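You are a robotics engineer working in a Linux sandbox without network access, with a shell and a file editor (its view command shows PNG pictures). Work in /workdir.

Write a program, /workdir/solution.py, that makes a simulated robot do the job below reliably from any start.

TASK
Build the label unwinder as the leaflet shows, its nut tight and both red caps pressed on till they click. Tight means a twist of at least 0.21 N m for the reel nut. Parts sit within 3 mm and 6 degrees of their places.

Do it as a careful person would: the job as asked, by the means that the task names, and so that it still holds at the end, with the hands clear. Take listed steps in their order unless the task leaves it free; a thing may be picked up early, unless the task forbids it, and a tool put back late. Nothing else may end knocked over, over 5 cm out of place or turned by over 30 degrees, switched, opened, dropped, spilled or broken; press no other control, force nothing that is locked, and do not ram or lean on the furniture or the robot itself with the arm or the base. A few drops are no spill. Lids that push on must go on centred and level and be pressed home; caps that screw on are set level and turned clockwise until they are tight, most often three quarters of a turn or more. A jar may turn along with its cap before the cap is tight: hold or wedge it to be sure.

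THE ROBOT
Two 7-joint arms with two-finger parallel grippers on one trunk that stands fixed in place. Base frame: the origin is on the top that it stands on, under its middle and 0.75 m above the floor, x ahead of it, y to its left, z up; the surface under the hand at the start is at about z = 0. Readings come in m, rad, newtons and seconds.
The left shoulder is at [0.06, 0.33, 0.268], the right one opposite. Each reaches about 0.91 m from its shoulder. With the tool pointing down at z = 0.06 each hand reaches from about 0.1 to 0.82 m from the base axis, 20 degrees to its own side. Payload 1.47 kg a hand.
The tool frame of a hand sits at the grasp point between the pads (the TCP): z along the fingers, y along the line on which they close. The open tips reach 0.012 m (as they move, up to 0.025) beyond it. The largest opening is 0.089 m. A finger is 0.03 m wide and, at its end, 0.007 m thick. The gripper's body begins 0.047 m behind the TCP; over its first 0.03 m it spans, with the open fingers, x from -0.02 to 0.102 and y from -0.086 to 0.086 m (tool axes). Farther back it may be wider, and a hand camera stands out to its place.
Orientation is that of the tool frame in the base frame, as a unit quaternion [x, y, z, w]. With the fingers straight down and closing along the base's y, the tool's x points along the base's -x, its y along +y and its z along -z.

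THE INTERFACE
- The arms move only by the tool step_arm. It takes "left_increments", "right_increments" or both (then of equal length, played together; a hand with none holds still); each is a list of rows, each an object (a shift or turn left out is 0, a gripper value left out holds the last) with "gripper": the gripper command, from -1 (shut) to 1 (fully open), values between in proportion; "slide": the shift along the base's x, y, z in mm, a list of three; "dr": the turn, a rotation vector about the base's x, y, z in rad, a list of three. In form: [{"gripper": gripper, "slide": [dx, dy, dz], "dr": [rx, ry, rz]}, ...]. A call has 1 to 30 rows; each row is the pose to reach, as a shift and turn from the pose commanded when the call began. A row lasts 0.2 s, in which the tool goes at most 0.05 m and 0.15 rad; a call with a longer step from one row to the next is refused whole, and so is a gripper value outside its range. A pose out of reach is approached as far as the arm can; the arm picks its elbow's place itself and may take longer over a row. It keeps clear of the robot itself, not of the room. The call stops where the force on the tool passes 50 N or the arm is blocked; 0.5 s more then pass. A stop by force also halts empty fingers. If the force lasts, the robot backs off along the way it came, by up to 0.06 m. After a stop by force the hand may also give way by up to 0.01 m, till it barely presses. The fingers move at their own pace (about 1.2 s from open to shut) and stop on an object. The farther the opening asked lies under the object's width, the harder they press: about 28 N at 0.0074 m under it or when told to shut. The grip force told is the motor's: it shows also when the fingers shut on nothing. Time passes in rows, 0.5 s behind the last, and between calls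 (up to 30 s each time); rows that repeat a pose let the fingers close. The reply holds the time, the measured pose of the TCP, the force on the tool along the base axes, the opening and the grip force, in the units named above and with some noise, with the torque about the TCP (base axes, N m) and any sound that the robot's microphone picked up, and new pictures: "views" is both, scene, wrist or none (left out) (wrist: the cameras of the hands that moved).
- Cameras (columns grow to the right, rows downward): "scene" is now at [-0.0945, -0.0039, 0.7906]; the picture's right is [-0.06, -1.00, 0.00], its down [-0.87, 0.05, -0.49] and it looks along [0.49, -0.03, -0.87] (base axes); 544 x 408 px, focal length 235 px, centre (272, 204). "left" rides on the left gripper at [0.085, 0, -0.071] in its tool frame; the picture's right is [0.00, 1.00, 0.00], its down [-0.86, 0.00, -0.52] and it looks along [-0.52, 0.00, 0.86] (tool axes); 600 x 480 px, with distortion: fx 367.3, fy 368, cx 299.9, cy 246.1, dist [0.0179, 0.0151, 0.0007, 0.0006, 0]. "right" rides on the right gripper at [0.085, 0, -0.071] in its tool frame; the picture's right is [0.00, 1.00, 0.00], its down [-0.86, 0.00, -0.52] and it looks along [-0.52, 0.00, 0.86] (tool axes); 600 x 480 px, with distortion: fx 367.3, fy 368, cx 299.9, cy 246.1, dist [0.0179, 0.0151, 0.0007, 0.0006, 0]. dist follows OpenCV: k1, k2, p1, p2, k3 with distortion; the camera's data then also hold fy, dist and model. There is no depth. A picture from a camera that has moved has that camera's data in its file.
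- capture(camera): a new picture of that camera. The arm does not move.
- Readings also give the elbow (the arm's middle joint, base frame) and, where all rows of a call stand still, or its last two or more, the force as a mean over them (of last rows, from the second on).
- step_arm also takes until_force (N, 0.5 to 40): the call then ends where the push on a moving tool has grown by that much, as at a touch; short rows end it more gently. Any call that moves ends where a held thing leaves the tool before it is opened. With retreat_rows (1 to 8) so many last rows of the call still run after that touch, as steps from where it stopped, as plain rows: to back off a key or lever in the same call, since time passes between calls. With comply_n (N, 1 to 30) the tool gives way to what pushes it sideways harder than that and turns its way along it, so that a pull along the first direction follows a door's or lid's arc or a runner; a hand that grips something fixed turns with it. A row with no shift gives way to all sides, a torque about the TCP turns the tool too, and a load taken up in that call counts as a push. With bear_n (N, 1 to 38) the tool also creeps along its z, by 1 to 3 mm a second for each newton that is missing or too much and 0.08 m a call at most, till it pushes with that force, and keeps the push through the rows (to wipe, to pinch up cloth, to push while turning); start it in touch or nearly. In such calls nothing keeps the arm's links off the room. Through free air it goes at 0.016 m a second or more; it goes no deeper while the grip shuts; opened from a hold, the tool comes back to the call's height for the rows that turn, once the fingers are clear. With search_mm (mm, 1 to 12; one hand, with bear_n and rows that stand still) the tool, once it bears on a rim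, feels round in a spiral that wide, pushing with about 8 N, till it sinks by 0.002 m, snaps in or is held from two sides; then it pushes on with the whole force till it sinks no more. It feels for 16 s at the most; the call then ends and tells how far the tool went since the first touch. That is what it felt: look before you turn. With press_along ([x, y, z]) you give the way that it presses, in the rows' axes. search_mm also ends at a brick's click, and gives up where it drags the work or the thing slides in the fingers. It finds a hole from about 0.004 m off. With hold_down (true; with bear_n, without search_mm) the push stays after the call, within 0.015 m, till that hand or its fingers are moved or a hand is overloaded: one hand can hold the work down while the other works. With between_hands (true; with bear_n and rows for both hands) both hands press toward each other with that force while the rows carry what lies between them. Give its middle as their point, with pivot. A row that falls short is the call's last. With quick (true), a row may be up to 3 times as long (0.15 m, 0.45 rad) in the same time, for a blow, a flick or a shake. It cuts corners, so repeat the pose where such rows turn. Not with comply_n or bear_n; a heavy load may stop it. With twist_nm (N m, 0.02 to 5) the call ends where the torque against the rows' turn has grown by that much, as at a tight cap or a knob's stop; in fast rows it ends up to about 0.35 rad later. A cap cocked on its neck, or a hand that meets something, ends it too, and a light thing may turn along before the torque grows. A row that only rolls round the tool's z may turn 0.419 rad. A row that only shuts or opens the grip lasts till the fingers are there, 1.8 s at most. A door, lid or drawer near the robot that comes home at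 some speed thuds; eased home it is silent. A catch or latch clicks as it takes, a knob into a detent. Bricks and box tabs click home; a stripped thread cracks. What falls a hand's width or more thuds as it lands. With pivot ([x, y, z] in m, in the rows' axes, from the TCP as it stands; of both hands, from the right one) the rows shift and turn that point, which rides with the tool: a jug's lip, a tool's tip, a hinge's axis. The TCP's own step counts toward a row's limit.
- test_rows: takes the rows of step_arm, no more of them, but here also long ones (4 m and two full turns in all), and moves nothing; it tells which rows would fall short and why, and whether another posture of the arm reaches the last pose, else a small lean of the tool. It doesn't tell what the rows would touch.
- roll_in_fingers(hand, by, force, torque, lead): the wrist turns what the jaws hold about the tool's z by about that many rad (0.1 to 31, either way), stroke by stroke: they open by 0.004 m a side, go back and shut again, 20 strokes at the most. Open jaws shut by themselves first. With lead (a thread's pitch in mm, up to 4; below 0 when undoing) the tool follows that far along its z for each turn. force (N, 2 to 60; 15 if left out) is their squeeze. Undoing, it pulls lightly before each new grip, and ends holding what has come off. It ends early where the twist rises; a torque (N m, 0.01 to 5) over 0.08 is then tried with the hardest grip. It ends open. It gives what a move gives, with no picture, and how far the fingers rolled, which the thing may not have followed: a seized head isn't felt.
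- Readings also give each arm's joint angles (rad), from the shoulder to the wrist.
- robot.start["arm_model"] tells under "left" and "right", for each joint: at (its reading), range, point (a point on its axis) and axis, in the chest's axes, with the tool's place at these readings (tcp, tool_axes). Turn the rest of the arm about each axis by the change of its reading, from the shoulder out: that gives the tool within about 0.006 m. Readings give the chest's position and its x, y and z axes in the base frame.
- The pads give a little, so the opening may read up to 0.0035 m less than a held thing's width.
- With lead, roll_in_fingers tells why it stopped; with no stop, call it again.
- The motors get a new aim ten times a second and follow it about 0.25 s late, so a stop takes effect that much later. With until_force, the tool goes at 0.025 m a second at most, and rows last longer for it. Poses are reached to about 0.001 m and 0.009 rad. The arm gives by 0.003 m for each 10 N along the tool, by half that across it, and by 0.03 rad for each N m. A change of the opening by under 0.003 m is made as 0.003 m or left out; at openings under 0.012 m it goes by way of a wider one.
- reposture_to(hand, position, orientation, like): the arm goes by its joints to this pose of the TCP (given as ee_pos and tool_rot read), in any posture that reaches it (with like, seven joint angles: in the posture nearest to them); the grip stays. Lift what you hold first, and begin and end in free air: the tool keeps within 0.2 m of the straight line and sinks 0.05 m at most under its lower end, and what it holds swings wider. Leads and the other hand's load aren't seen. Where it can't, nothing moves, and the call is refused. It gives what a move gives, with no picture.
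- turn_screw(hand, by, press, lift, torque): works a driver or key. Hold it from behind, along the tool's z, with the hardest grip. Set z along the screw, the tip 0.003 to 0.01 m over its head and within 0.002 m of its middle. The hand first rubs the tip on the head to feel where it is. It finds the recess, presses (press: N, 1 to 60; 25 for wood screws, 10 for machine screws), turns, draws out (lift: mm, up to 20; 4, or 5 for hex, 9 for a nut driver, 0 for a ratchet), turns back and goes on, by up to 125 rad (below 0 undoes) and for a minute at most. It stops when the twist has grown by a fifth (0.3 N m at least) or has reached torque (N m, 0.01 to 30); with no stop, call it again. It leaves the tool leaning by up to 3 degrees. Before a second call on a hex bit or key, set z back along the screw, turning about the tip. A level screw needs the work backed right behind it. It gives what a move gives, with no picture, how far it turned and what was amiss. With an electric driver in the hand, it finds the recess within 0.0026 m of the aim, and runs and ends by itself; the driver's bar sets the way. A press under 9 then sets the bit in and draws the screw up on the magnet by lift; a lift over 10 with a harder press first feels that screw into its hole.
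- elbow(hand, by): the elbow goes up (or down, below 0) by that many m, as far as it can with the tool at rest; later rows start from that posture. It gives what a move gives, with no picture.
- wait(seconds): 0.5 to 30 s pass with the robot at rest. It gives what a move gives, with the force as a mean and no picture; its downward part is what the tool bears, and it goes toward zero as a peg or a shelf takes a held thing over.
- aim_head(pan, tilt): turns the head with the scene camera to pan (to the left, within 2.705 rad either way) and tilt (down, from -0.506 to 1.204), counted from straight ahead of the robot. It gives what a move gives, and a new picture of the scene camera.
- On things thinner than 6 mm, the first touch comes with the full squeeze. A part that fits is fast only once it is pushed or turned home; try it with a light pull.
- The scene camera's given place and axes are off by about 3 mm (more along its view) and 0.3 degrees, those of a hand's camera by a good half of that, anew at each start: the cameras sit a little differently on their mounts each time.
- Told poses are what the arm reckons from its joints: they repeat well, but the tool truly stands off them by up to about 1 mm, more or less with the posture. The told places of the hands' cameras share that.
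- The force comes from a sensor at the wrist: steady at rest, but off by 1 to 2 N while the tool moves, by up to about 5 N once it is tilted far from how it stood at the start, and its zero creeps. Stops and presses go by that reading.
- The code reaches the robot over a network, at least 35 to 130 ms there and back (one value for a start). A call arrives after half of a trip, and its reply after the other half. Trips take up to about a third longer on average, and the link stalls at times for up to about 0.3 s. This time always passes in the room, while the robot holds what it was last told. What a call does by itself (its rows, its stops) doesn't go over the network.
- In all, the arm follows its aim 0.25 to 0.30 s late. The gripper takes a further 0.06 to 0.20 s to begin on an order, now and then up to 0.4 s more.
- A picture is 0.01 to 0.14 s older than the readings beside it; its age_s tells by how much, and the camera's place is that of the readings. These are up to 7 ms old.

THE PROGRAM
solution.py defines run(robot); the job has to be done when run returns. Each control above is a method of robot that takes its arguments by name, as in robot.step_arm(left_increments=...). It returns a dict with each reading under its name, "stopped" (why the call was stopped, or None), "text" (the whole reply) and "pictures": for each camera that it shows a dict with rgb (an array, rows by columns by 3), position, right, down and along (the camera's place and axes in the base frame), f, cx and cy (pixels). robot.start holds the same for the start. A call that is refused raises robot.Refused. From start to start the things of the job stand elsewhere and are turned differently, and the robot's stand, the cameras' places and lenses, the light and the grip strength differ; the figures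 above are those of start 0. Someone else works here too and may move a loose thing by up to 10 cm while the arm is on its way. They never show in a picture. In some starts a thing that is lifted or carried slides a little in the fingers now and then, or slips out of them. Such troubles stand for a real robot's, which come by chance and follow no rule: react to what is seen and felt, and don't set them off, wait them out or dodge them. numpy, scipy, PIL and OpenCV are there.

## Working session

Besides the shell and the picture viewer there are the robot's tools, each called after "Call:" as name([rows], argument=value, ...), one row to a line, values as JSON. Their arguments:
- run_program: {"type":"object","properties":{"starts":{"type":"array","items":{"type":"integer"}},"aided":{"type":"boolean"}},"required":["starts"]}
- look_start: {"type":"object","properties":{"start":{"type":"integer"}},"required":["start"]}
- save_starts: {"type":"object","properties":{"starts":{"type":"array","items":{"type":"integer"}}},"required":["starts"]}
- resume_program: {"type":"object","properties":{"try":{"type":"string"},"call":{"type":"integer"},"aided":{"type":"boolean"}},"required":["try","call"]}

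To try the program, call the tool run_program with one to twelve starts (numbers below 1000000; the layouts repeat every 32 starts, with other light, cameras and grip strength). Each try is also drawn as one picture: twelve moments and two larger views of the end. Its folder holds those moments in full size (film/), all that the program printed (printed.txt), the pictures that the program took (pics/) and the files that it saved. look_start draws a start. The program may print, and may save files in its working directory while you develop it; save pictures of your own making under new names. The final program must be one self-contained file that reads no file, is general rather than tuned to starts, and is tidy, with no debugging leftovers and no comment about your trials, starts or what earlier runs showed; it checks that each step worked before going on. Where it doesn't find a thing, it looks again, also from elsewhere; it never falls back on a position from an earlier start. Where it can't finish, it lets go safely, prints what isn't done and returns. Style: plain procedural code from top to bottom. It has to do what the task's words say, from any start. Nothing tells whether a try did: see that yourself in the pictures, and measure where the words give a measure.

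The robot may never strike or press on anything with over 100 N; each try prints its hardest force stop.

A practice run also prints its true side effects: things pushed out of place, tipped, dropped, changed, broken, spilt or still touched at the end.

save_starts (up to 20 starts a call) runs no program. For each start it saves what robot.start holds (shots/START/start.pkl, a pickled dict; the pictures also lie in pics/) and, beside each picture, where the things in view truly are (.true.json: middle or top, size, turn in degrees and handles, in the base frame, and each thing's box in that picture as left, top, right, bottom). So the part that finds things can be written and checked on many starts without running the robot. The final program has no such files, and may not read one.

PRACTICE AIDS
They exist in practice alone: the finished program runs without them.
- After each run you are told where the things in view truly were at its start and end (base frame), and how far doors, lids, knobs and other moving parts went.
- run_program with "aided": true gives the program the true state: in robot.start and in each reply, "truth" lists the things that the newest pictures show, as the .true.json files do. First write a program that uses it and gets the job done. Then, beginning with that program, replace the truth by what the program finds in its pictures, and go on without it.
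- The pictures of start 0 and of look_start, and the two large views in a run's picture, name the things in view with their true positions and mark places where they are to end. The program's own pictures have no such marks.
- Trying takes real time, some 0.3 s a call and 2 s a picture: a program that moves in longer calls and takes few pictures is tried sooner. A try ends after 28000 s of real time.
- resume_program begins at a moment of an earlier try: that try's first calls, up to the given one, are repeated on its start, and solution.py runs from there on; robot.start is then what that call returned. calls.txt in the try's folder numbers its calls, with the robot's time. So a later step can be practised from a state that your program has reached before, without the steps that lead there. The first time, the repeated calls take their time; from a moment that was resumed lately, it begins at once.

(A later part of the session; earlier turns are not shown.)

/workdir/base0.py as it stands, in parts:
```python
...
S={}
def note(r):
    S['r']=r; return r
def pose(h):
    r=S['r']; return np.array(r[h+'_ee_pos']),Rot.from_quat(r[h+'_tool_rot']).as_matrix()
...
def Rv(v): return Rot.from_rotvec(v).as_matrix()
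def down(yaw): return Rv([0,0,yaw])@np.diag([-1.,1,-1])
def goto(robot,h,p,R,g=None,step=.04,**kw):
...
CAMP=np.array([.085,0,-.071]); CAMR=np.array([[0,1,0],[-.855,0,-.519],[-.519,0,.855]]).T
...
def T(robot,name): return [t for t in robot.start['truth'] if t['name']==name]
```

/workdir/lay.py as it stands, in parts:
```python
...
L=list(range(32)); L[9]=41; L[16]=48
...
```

View /workdir/a.png

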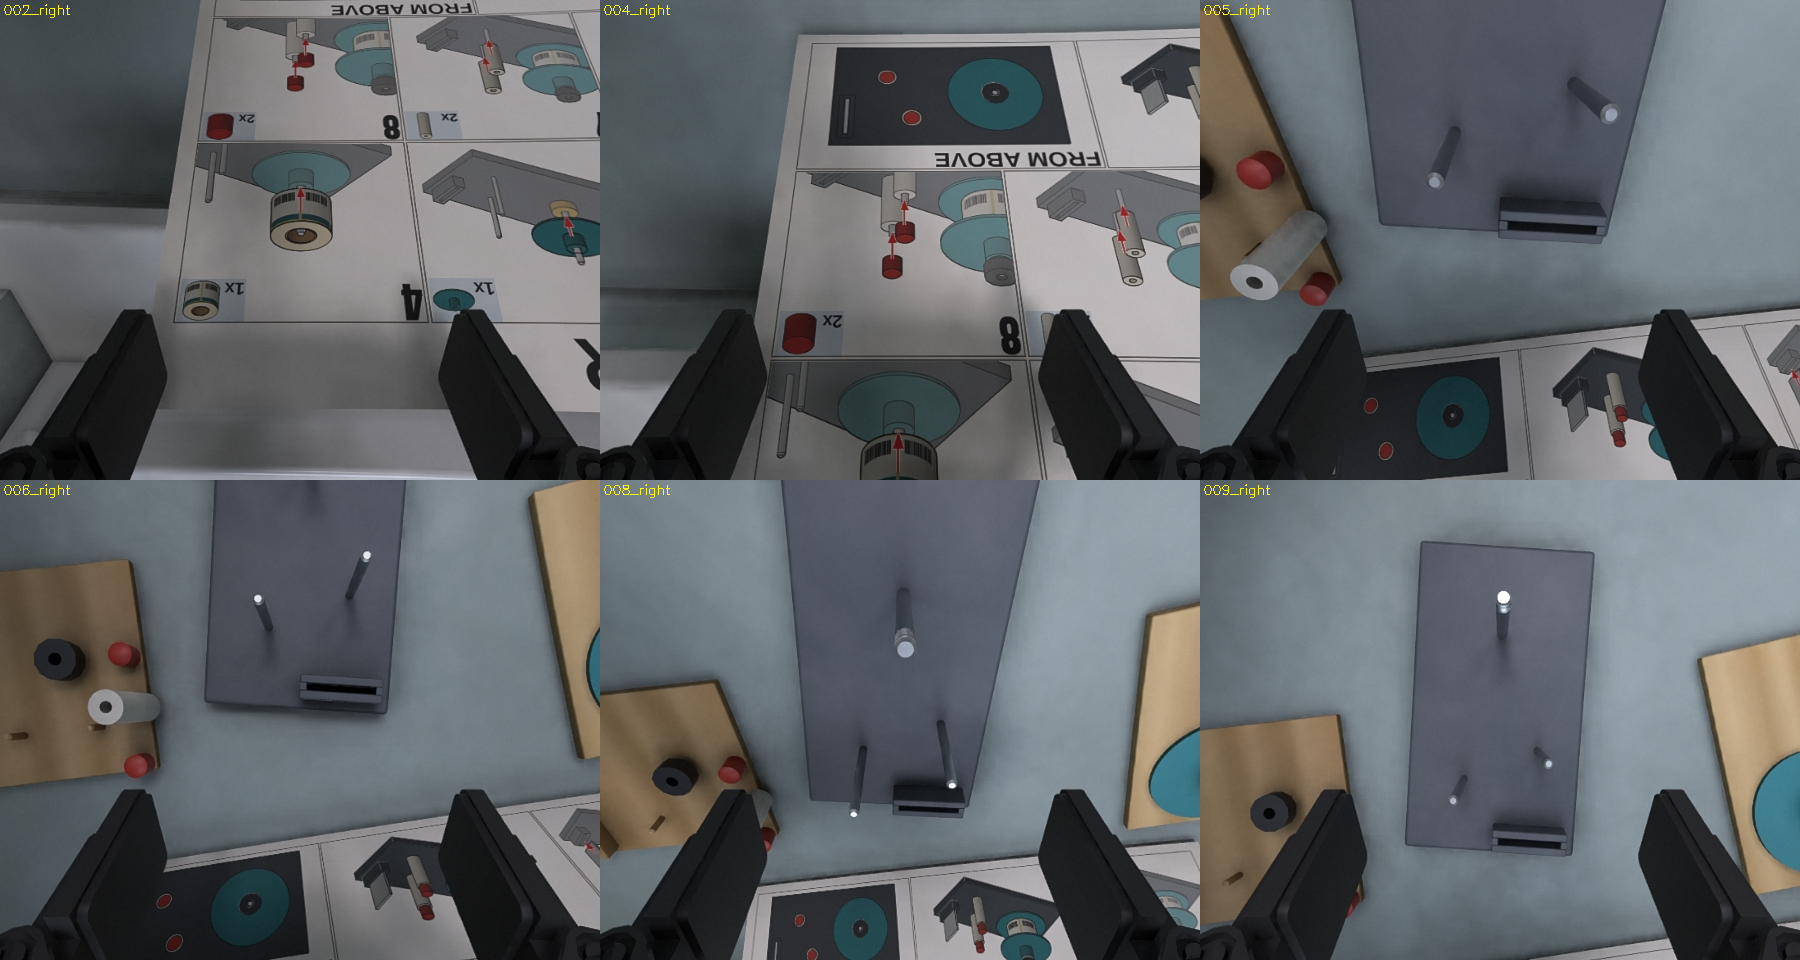

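View /workdir/b.png

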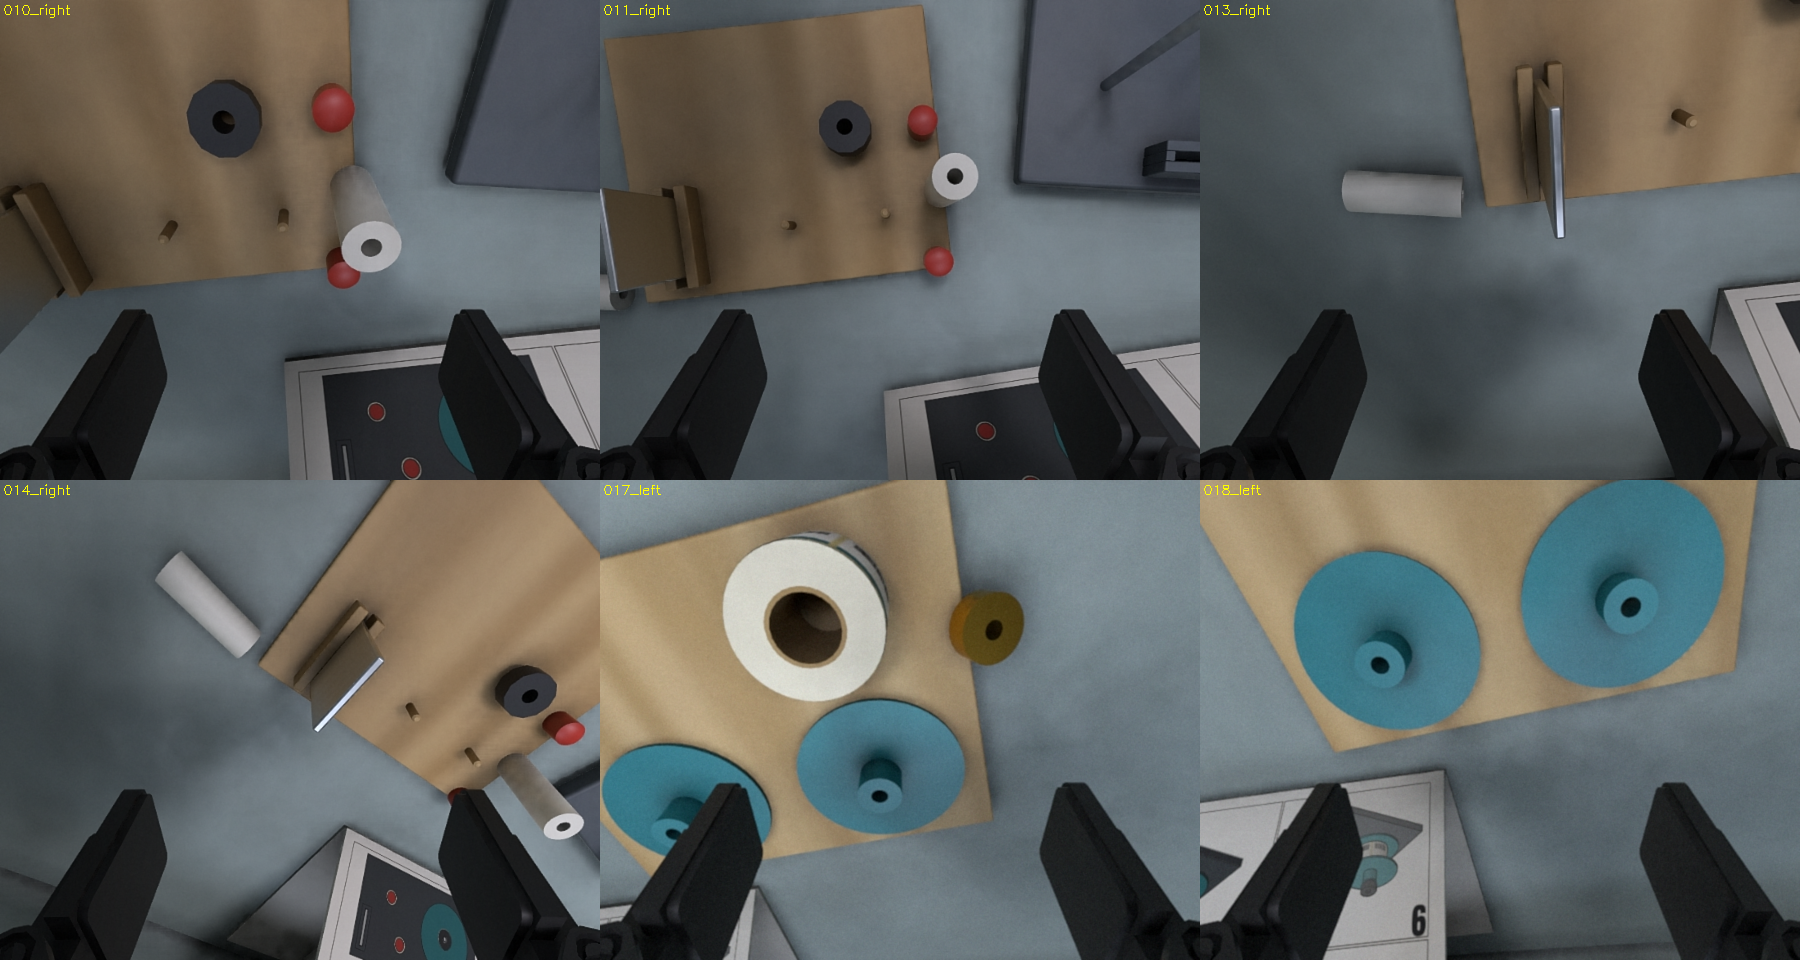

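```bash
cd /workdir; python3 - <<'E'
import pickle,numpy as np,cv2
from scipy.spatial.transform import Rotation as Rot
from lay import L
np.set_printoptions(precision=4,suppress=True,linewidth=200)
ims=[]
for s in L[:14]+[32,33]:
    st=pickle.load(open(f'shots/{s}/start.pkl','rb'))
    o=[]
    for h in('left','right'):
        p=st['pictures'][h]; R=Rot.from_quat(st[h+'_tool_rot']).as_matrix()
        o+=[R.T@(np.array(p['position'])-st[h+'_ee_pos']),R.T@p['along'],p['f'],p['cx'],p['cy'],p['dist'][:2]]
    print(s,*o[:6],'|',*o[6:9],st['pictures']['scene']['f'],st['pictures']['scene']['position'],p['rgb'].shape)
    ims.append(cv2.resize(st['pictures']['right']['rgb'][:,:,::-1],None,fx=.7,fy=.7,interpolation=cv2.INTER_AREA))
cv2.imwrite('a.png',np.vstack([np.hstack(ims[i*4:i*4+4]) for i in range(4)]))
E
```

```text
0 [ 0.0853  0.0008 -0.0704] [-0.5179 -0.0002  0.8555] 367.3 299.9 246.1 [0.0179 0.0151] | [ 0.0861  0.0001 -0.0709] [-0.5189 -0.0025  0.8548] 367.3 234.6 [-0.0945 -0.0039  0.7906] (480, 600, 3)
1 [ 0.0855  0.0009 -0.0703] [-0.5168  0.0014  0.8561] 367.3 299.9 246.1 [0.0179 0.0151] | [ 0.086  -0.0001 -0.0713] [-0.5157 -0.0008  0.8567] 367.3 272.1 [-0.0963 -0.0111  0.7895] (480, 600, 3)
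2 [ 0.0855  0.001  -0.0703] [-0.5179  0.0017  0.8554] 367.3 299.9 246.1 [0.0179 0.0151] | [ 0.0857  0.0001 -0.0715] [-0.5172  0.0022  0.8558] 367.3 205.3 [-0.0976  0.0012  0.7875] (480, 600, 3)
3 [ 0.0855  0.0009 -0.0705] [-0.5168 -0.0006  0.8561] 367.3 299.9 246.1 [0.0179 0.0151] | [ 0.086   0.0001 -0.0712] [-0.5161 -0.0009  0.8565] 367.3 231.9 [-0.0987 -0.0127  0.7878] (480, 600, 3)
4 [ 0.0853  0.0009 -0.0704] [-0.5168 -0.0005  0.8561] 367.3 299.9 246.1 [0.0179 0.0151] | [ 0.086   0.     -0.0712] [-0.5173 -0.0005  0.8558] 367.3 253.7 [-0.0989  0.0162  0.7882] (480, 600, 3)
5 [ 0.0854  0.0011 -0.0701] [-0.516   0.0003  0.8565] 367.3 299.9 246.1 [0.0179 0.0151] | [ 0.086  -0.0002 -0.0713] [-0.5168  0.0005  0.8561] 367.3 234.9 [-0.0965 -0.009   0.789 ] (480, 600, 3)
6 [ 0.0856  0.0009 -0.0702] [-0.5167 -0.001   0.8562] 367.3 299.9 246.1 [0.0179 0.0151] | [ 0.086  -0.     -0.0712] [-0.5166 -0.0011  0.8562] 367.3 205.5 [-0.0978 -0.006   0.7876] (480, 600, 3)
7 [ 0.0854  0.0009 -0.0705] [-0.518  -0.0004  0.8554] 367.3 299.9 246.1 [0.0179 0.0151] | [ 0.0859  0.0001 -0.0714] [-0.518  -0.001   0.8554] 367.3 246.6 [-0.0968 -0.0136  0.7896] (480, 600, 3)
8 [ 0.0851  0.0011 -0.0703] [-0.5171  0.0006  0.8559] 367.3 299.9 246.1 [0.0179 0.0151] | [ 0.0861  0.     -0.0712] [-0.5175  0.0005  0.8557] 367.3 213.1 [-0.0965 -0.0066  0.7887] (480, 600, 3)
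41 [ 0.0854  0.0009 -0.0705] [-0.5163  0.0021  0.8564] 367.3 299.9 246.1 [0.0179 0.0151] | [ 0.086   0.     -0.0715] [-0.5155  0.001   0.8568] 367.3 215.5 [-0.0981  0.002   0.7871] (480, 600, 3)
10 [ 0.0852  0.0012 -0.0705] [-0.5178 -0.0001  0.8555] 367.3 299.9 246.1 [0.0179 0.0151] | [ 0.0861  0.0001 -0.0712] [-0.5186  0.0006  0.8551] 367.3 215.7 [-0.095  -0.0123  0.791 ] (480, 600, 3)
11 [ 0.0853  0.0009 -0.0705] [-0.5158  0.0015  0.8568] 367.3 299.9 246.1 [0.0179 0.0151] | [ 0.0861  0.0003 -0.0711] [-0.5168  0.0005  0.8561] 367.3 206.8 [-0.0989 -0.0019  0.7864] (480, 600, 3)
12 [ 0.0854  0.0008 -0.0703] [-0.5178  0.0007  0.8555] 367.3 299.9 246.1 [0.0179 0.0151] | [ 0.0859  0.     -0.0713] [-0.5174  0.0004  0.8558] 367.3 216.7 [-0.1001  0.002   0.7853] (480, 600, 3)
13 [ 0.0868  0.0013 -0.0697] [-0.5175  0.0006  0.8556] 367.3 299.9 246.1 [0.0179 0.0151] | [ 0.0862  0.0002 -0.0715] [-0.5171  0.0003  0.8559] 367.3 270.0 [-0.0944 -0.0037  0.7906] (480, 600, 3)
32 [ 0.0852  0.0013 -0.0704] [-0.5176  0.0002  0.8556] 367.3 299.9 246.1 [0.0179 0.0151] | [ 0.0859  0.     -0.0711] [-0.517   0.      0.8559] 367.3 218.2 [-0.0937 -0.0066  0.7915] (480, 600, 3)
33 [ 0.0855  0.001  -0.0701] [-0.517   0.0004  0.856 ] 367.3 299.9 246.1 [0.0179 0.0151] | [ 0.0856  0.0002 -0.0715] [-0.5157  0.0018  0.8568] 367.3 279.4 [-0.0967 -0.0074  0.7887] (480, 600, 3)
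```

View /workdir/a.png

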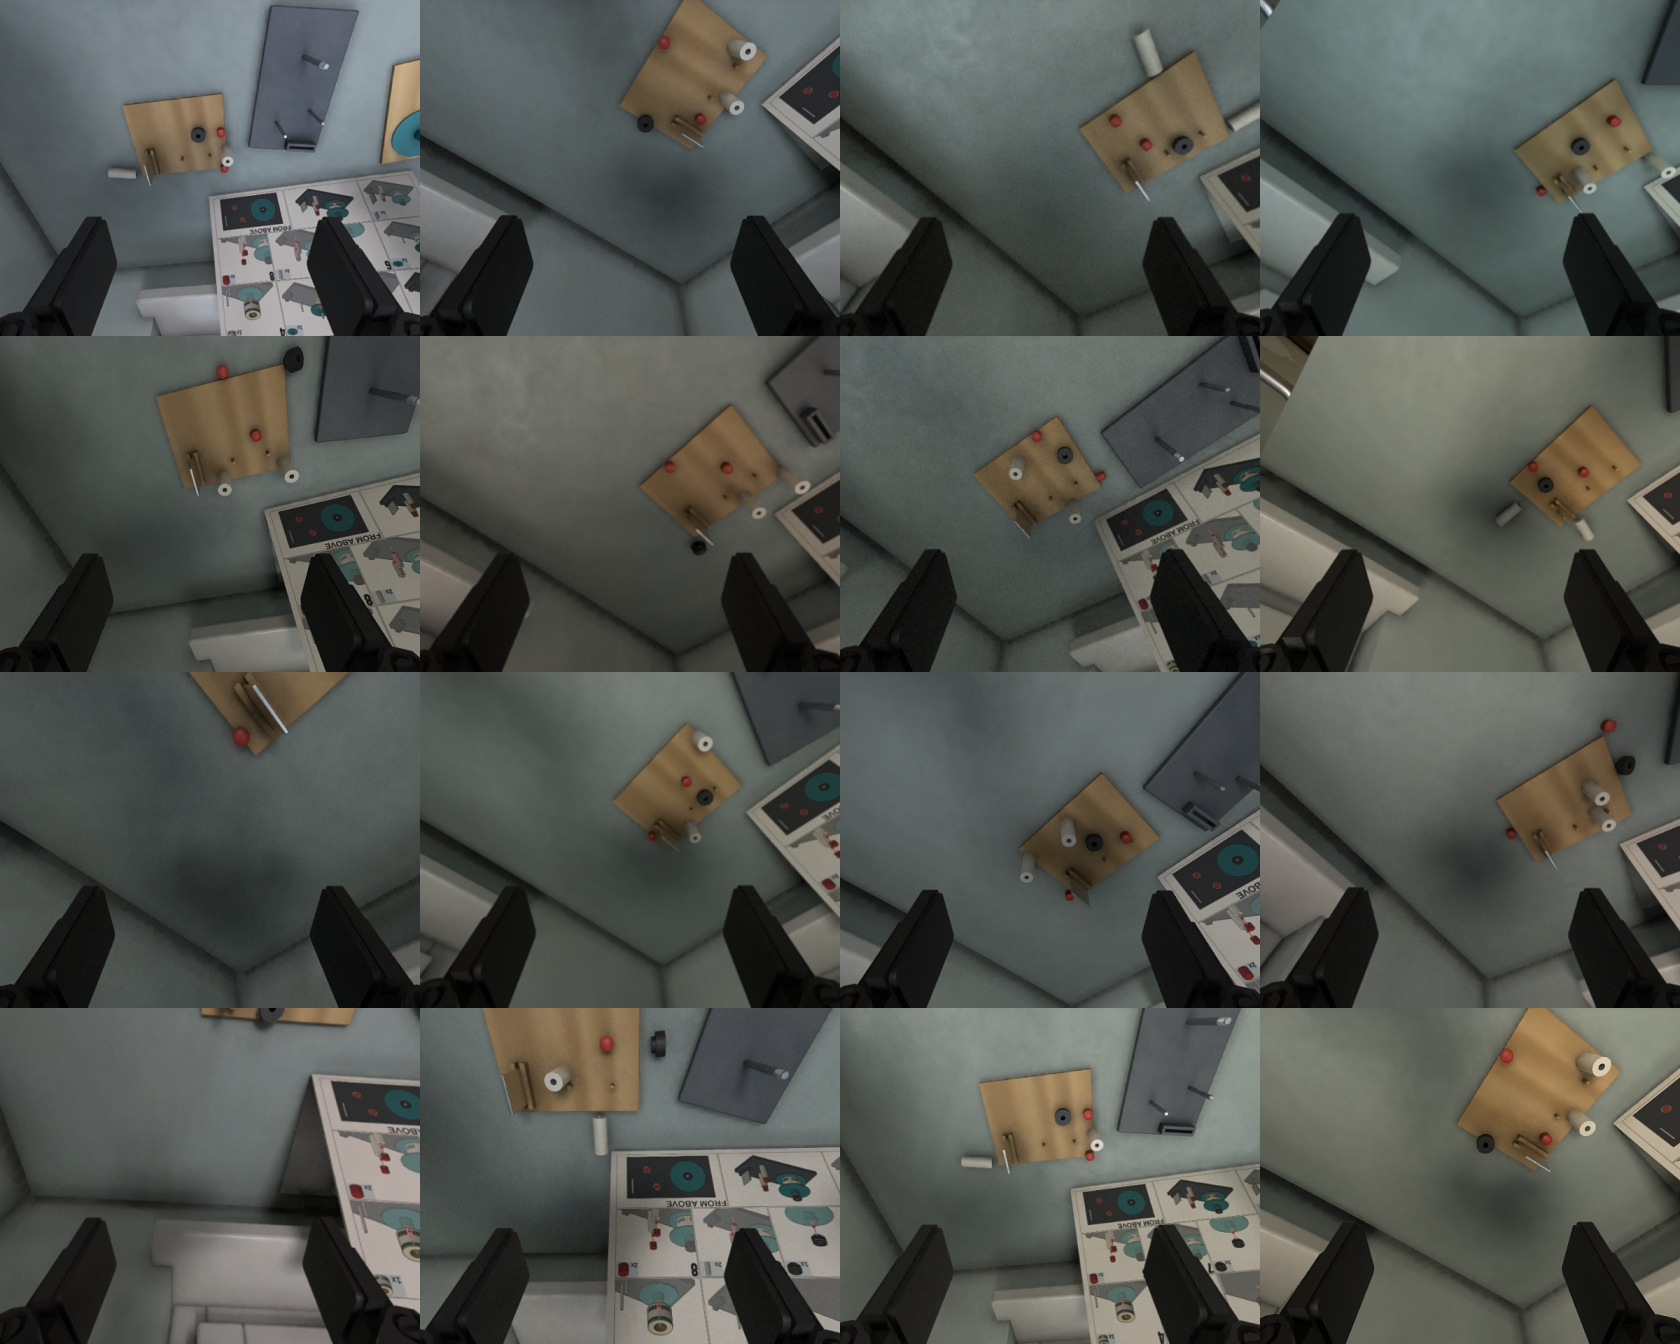

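```bash
cd /workdir; cat > rect.py <<'E'
import pickle,numpy as np,cv2
from lay import things
ims=[]
for s in [13,12,19,28,2,22]:
    p=pickle.load(open(f'shots/{s}/start.pkl','rb'))['pictures']['scene']
    res=.003; X,Y=np.meshgrid(np.arange(1.2,-.4,-res),np.arange(.8,-1.0,-res),indexing='ij')
    P=np.stack([X,Y,0*X],-1)-p['position']; z=np.maximum(P@p['along'],1e-3)
    im=cv2.remap(p['rgb'][:,:,::-1].copy(),(P@p['right']/z*p['f']+p['cx']).astype('f4'),(P@p['down']/z*p['f']+p['cy']).astype('f4'),cv2.INTER_LINEAR)
    for x in np.arange(-.2,1.2,.2):
        for y in np.arange(-.8,.8,.2): cv2.circle(im,(int((.8-y)/res),int((1.2-x)/res)),2,(0,0,255) if abs(x*y)>1e-6 else (0,255,0),-1)
    cv2.putText(im,str(s),(5,20),0,.7,(0,255,255)); ims.append(im)
cv2.imwrite('a.png',np.vstack([np.hstack(ims[:3]),np.hstack(ims[3:])]))
E
python3 rect.py
cat base0.py > solution.py; cat >> solution.py <<'E'
def run(robot):
    note(robot.start)
    log=[]
    def keep(r,tag): log.append((tag,r))
    def look(h,t,d,tilt,yaw=0,tag=''):
        R=down(yaw); R=Rv(R[:,1]*tilt)@R
        ax=R@CAMR[:,2]; dn=R@CAMR[:,1]
        p=np.array(t)-d*(ax-.25*dn)-R@CAMP
        r=goto(robot,h,p,R,views='wrist'); keep(r,tag)
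    goto(robot,'left',[.25,.33,.3],down(0.5))
    goto(robot,'right',[.3,-.25,.3],down(0))
    for y in (0,-1.5,-3.0):
        look('right',[.343,-.186,.013],.17,0,y,'nut')
    look('right',[.343,-.186,.013],.2,0.5,-3.0,'nut')
    # gripper pictures
    goto(robot,'right',[.25,-.25,.25],down(-1.5))
    goto(robot,'right',[.25,-.15,.2],down(-1.57))
    goto(robot,'left',[.25,.2,.3],down(1.57*0+.5))
    for y in (1.57,3.14,4.71): goto(robot,'left',[.25,.2,.3],down(y))
    R=down(4.71); R=Rv(R[:,1]*-.7)@R
    goto(robot,'left',[.25,.0,.22],R)
    for g in (1,.3,-.3,-.6,-1):
        robot.step_arm(right_increments=[dict(gripper=g)])
        r=robot.capture(camera='left'); print(g,r.get('right_opening')); keep(r,'grip')
    goto(robot,'right',[.25,-.15,.2],down(-3.14))
    keep(robot.capture(camera='left'),'grip')
    goto(robot,'right',[.25,-.15,.2],down(-1.57))
    goto(robot,'left',[.25,.2,.3],down(4.71))
    # tip length
    for g in (-1,-.6,-.3,.3,1):
        goto(robot,'right',[.17,-.12,.05],down(-1.57),g=g)
        robot.step_arm(right_increments=[dict(gripper=g)])
        r=robot.step_arm(right_increments=[dict(slide=[0,0,-2*i]) for i in range(1,23)],until_force=3)
        note(r); S['right']=pose('right')
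        print(g,r['right_opening'],r['right_ee_pos'],r['right_force'],r['stopped'])
    print(r['text'])
    goto(robot,'right',[.17,-.12,.15],down(-1.57))
    pickle.dump(log,open('log.pkl','wb'))
E
```

```text
(no output)
```

View /workdir/a.png

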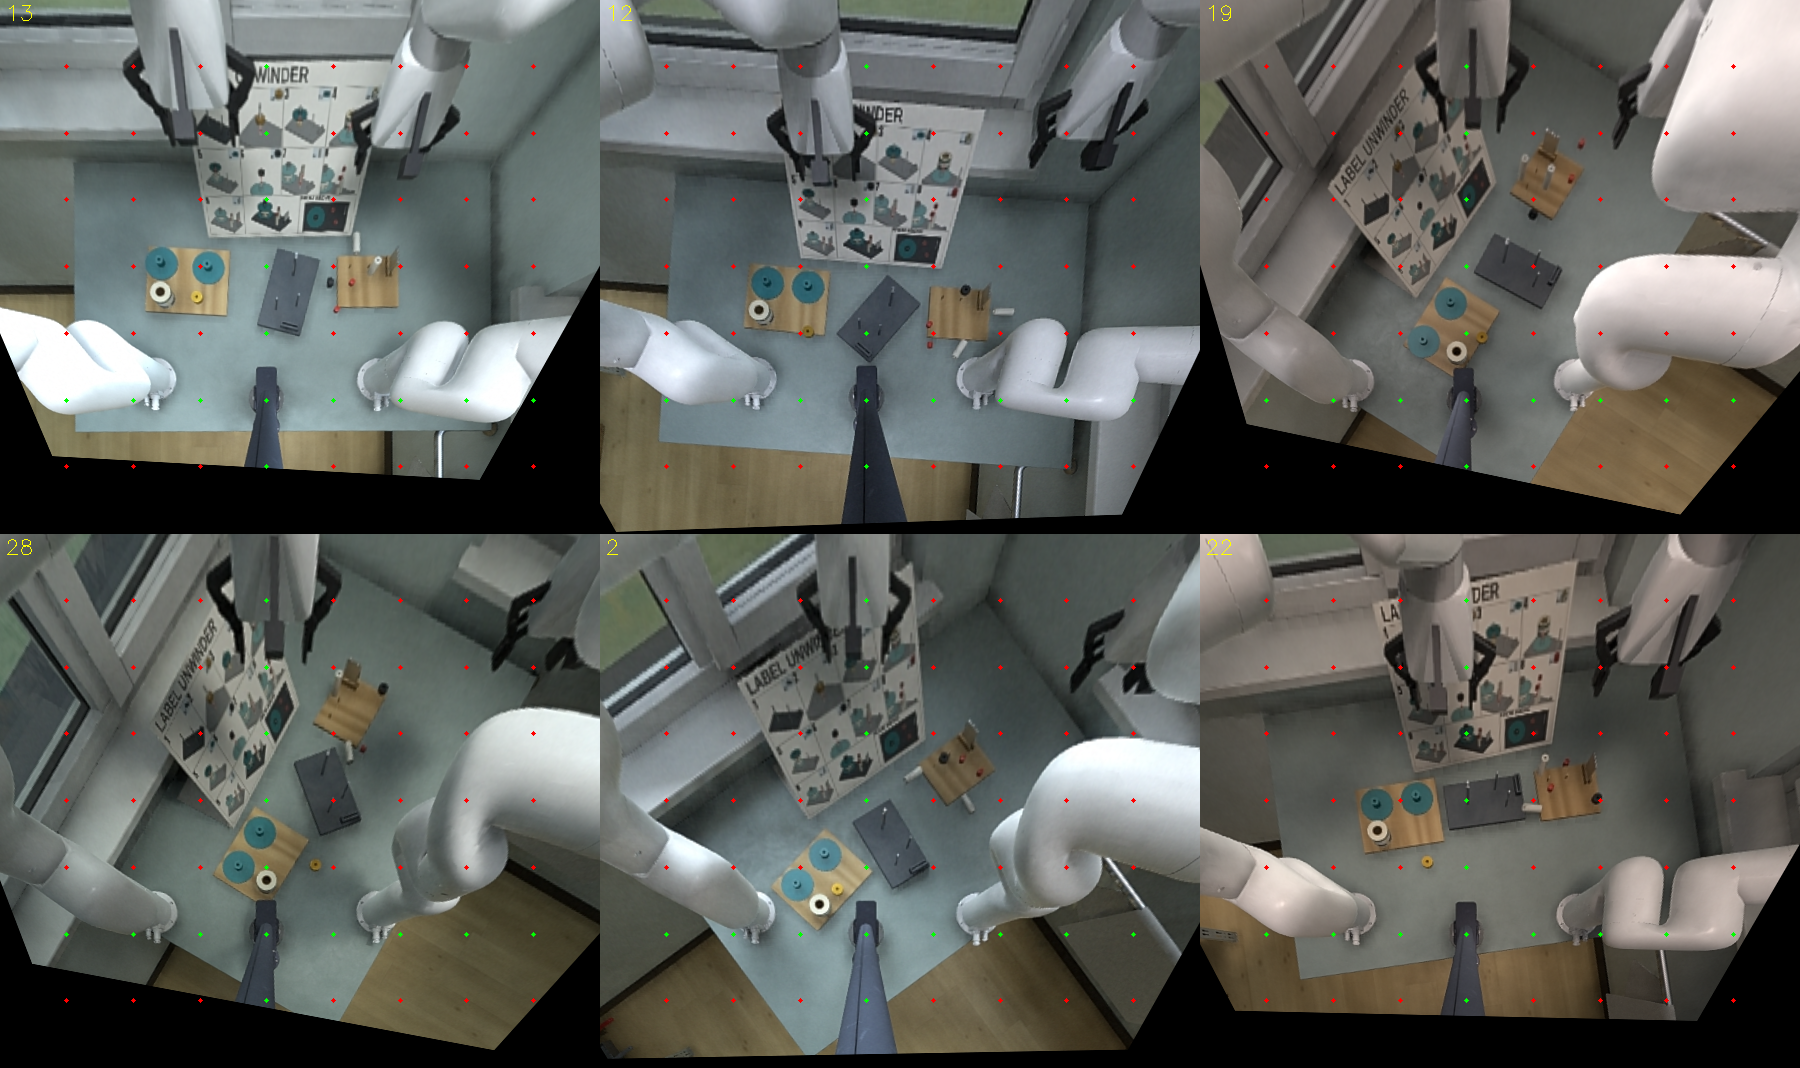

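Call:
run_program(starts=[13])

```text
start 13: the program ran to its end; ended at 79 s after 43 calls; force stops 0; side effects: pressed on wide window with the arm or base; picture: runs/006_start13/film.png
truly, at the start (base frame, m): unwinder base middle [0.315, -0.064, 0.054], turned 165.0 degrees; reel disc middle [0.398, 0.309, 0.019], turned 158.0 degrees; reel disc middle [0.386, 0.171, 0.019], turned -93.0 degrees; pickup label roll middle [0.294, 0.296, 0.029], turned -93.0 degrees; brass bush middle [0.296, 0.203, 0.014], turned -84.0 degrees; guide roller middle [0.376, -0.304, 0.036], turned -114.0 degrees; guide roller middle [0.459, -0.262, 0.009], turned 90.0 degrees; peel plate middle [0.391, -0.357, 0.038], turned -90.0 degrees; reel nut middle [0.343, -0.186, 0.013], turned -175.0 degrees; pin cap middle [0.342, -0.248, 0.016], turned -39.0 degrees; guide board middle [0.35, -0.298, 0.012], turned -90.0 degrees; unwinder leaflet middle [0.579, -0.036, 0.133], turned -89.0 degrees; reel board middle [0.349, 0.233, 0.004], turned -93.0 degrees
truly, at the end (base frame, m): unwinder base middle [0.315, -0.064, 0.054], turned 165.0 degrees; reel disc middle [0.398, 0.309, 0.019], turned 158.0 degrees; reel disc middle [0.386, 0.171, 0.019], turned -93.0 degrees; pickup label roll middle [0.294, 0.296, 0.029], turned -93.0 degrees; brass bush middle [0.296, 0.203, 0.014], turned -84.0 degrees; guide roller middle [0.376, -0.304, 0.036], turned -114.0 degrees; guide roller middle [0.459, -0.262, 0.009], turned 90.0 degrees; peel plate middle [0.391, -0.357, 0.038], turned -90.0 degrees; reel nut middle [0.343, -0.186, 0.013], turned -175.0 degrees; pin cap middle [0.342, -0.248, 0.016], turned -39.0 degrees; pin cap middle [0.266, -0.205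, 0.008], turned -8.0 degrees; guide board middle [0.35, -0.298, 0.012], turned -90.0 degrees; reel board middle [0.349, 0.233, 0.004], turned -93.0 degrees; unwinder leaflet middle [0.579, -0.036, 0.133], turned -89.0 degrees
STOP stopped in row 4 (right hand): the arm was blocked (forearm on something outside); the commanded pose is now the measured one
1 None
0.3 None
-0.3 None
-0.6 None
-1 None
-1 0.0 [0.1703, -0.1201, 0.0244] [-0.3, 0.1, 0.3] stopped in row 15 (right hand): the force on the tool changed by as much as was asked; the commanded pose now lies on the row's line, as far along as the tool got
-0.6 0.018 [0.1696, -0.1195, 0.0251] [-0.1, 0.0, 0.5] stopped in row 15 (right hand): the force on the tool changed by as much as was asked; the commanded pose now lies on the row's line, as far along as the tool got
-0.3 0.0307 [0.1702, -0.1205, 0.0251] [-0.5, -0.3, 1.0] stopped in row 15 (right hand): the force on the tool changed by as much as was asked; the commanded pose now lies on the row's line, as far along as the tool got
0.3 0.058 [0.17, -0.1198, 0.0215] [-0.6, 0.1, 0.6] stopped in row 16 (right hand): the force on the tool changed by as much as was asked; the commanded pose now lies on the row's line, as far along as the tool got
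1 0.0887 [0.1701, -0.12, 0.0279] [0.0, -0.6, 0.9] stopped in row 13 (right hand): the force on the tool changed by as much as was asked; the commanded pose now lies on the row's line, as far along as the tool got
clock: 77.3
left_ee_pos: [0.2501, 0.1996, 0.3007]
left_tool_rot: [0.708, 0.706, 0.001, 0.003]
left_force: [0.3, 0.5, 0.2]
left_moment: [-0.08, 0.04, 0.01]
left_opening: 0.0887
left_finger_force: 0.0
left_joint angles: [-0.616, -1.269, 0.607, 2.464, 0.604, 1.829, 1.332]
left_elbow: [-0.141, 0.1511, 0.3959]
right_ee_pos: [0.1701, -0.12, 0.0279]
right_tool_rot: [0.706, 0.708, 0.001, 0.0]
right_force: [0.0, -0.6, 0.9]
right_moment: [0.06, -0.03, -0.03]
right_opening: 0.0887
right_finger_force: 0.3
right_joint angles: [2.211, -1.361, -1.506, 2.936, -1.466, 1.381, 0.431]
right_elbow: [0.273, -0.528, 0.3322]
right joints allow a turn about the tool's z of: [2.618, -3.491]
chest position: [-0.0, -0.0, 0.268]
chest axes: [[1.0, 0.0, 0.0], [0.0, 1.0, 0.0], [0.0, 0.0, 1.0]]
head pan, tilt: [-0.056, 1.061]
hardest press of base, trunk or arm so far: 211 N
stops so far: 1
stopped in row 13 (right hand): the force on the tool changed by as much as was asked; the commanded pose now lies on the row's line, as far along as the tool got
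```

```bash
cd /workdir; cat runs/006_start13/calls.txt | head -12; python3 - <<'E'
import pickle,cv2,numpy as np
log=pickle.load(open('runs/006_start13/log.pkl','rb'))
ims=[]
for t,r in log:
    print(t,r.get('right_joint angles'),r.get('right_elbow'),r.get('right_ee_pos'),list(r))  if t=='nut' else None
    for p in r['pictures'].values(): ims.append(p['rgb'][:,:,::-1])
g=lambda im:(255*(im/255.)**.6).astype('u1')
top=[cv2.resize(g(i[80:230,225:375]),None,fx=3,fy=3,interpolation=cv2.INTER_CUBIC) for i in ims[:4]]
cv2.imwrite('a.png',np.vstack([np.hstack(top),np.hstack(ims[4:7]),np.hstack(ims[7:10])]))
E
```

```text
1 2.2 s step_arm
2 3.6 s step_arm
3 5.5 s step_arm
4 8.4 s step_arm
5 11.4 s step_arm
6 16.1 s step_arm
7 19.1 s step_arm
8 20.6 s step_arm
9 22.1 s step_arm
10 24.4 s step_arm
11 27.5 s step_arm
12 30.6 s step_arm
nut [1.185, -0.29, -0.775, 2.632, -0.3, 0.747, -2.487] [0.0759, -0.388, 0.56] [0.3758, -0.1863, 0.1097] ['stopped', 'text', 'clock', 'left_ee_pos', 'left_tool_rot', 'left_force', 'left_moment', 'left_opening', 'left_finger_force', 'left_joint angles', 'left_elbow', 'right_ee_pos', 'right_tool_rot', 'right_force', 'right_moment', 'right_opening', 'right_finger_force', 'right_joint angles', 'right_elbow', "right joints allow a turn about the tool's z of", 'chest position', 'chest axes', 'head pan, tilt', 'pictures']
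nut [0.827, -0.412, -0.483, 2.777, -0.279, 0.75, -1.056] [0.0271, -0.4011, 0.555] [0.3446, -0.2186, 0.1099] ['stopped', 'text', 'clock', 'left_ee_pos', 'left_tool_rot', 'left_force', 'left_moment', 'left_opening', 'left_finger_force', 'left_joint angles', 'left_elbow', 'right_ee_pos', 'right_tool_rot', 'right_force', 'right_moment', 'right_opening', 'right_finger_force', 'right_joint angles', 'right_elbow', "right joints allow a turn about the tool's z of", 'chest position', 'chest axes', 'head pan, tilt', 'pictures']
nut [0.618, -0.449, -0.119, 2.841, -0.077, 0.75, 0.424] [-0.0022, -0.3811, 0.5549] [0.3099, -0.1908, 0.1094] ['stopped', 'text', 'clock', 'left_ee_pos', 'left_tool_rot', 'left_force', 'left_moment', 'left_opening', 'left_finger_force', 'left_joint angles', 'left_elbow', 'right_ee_pos', 'right_tool_rot', 'right_force', 'right_moment', 'right_opening', 'right_finger_force', 'right_joint angles', 'right_elbow', "right joints allow a turn about the tool's z of", 'chest position', 'chest axes', 'head pan, tilt', 'pictures']
nut [1.581, -1.665, -1.073, 3.14, -1.492, 1.632, 1.41] [0.1089, -0.6241, 0.266] [0.2755, -0.2025, 0.1119] ['stopped', 'text', 'clock', 'left_ee_pos', 'left_tool_rot', 'left_force', 'left_moment', 'left_opening', 'left_finger_force', 'left_joint angles', 'left_elbow', 'right_ee_pos', 'right_tool_rot', 'right_force', 'right_moment', 'right_opening', 'right_finger_force', 'right_joint angles', 'right_elbow', 'right hand out of reach, approached as far as the arm can', "right joints allow a turn about the tool's z of", 'the right forearm leant on something, up to 215 N', 'chest position', 'chest axes', 'head pan, tilt', 'hardest press of base, trunk or arm so far', 'stops so far', 'stopped in row 4 (right hand)', 'pictures']
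```

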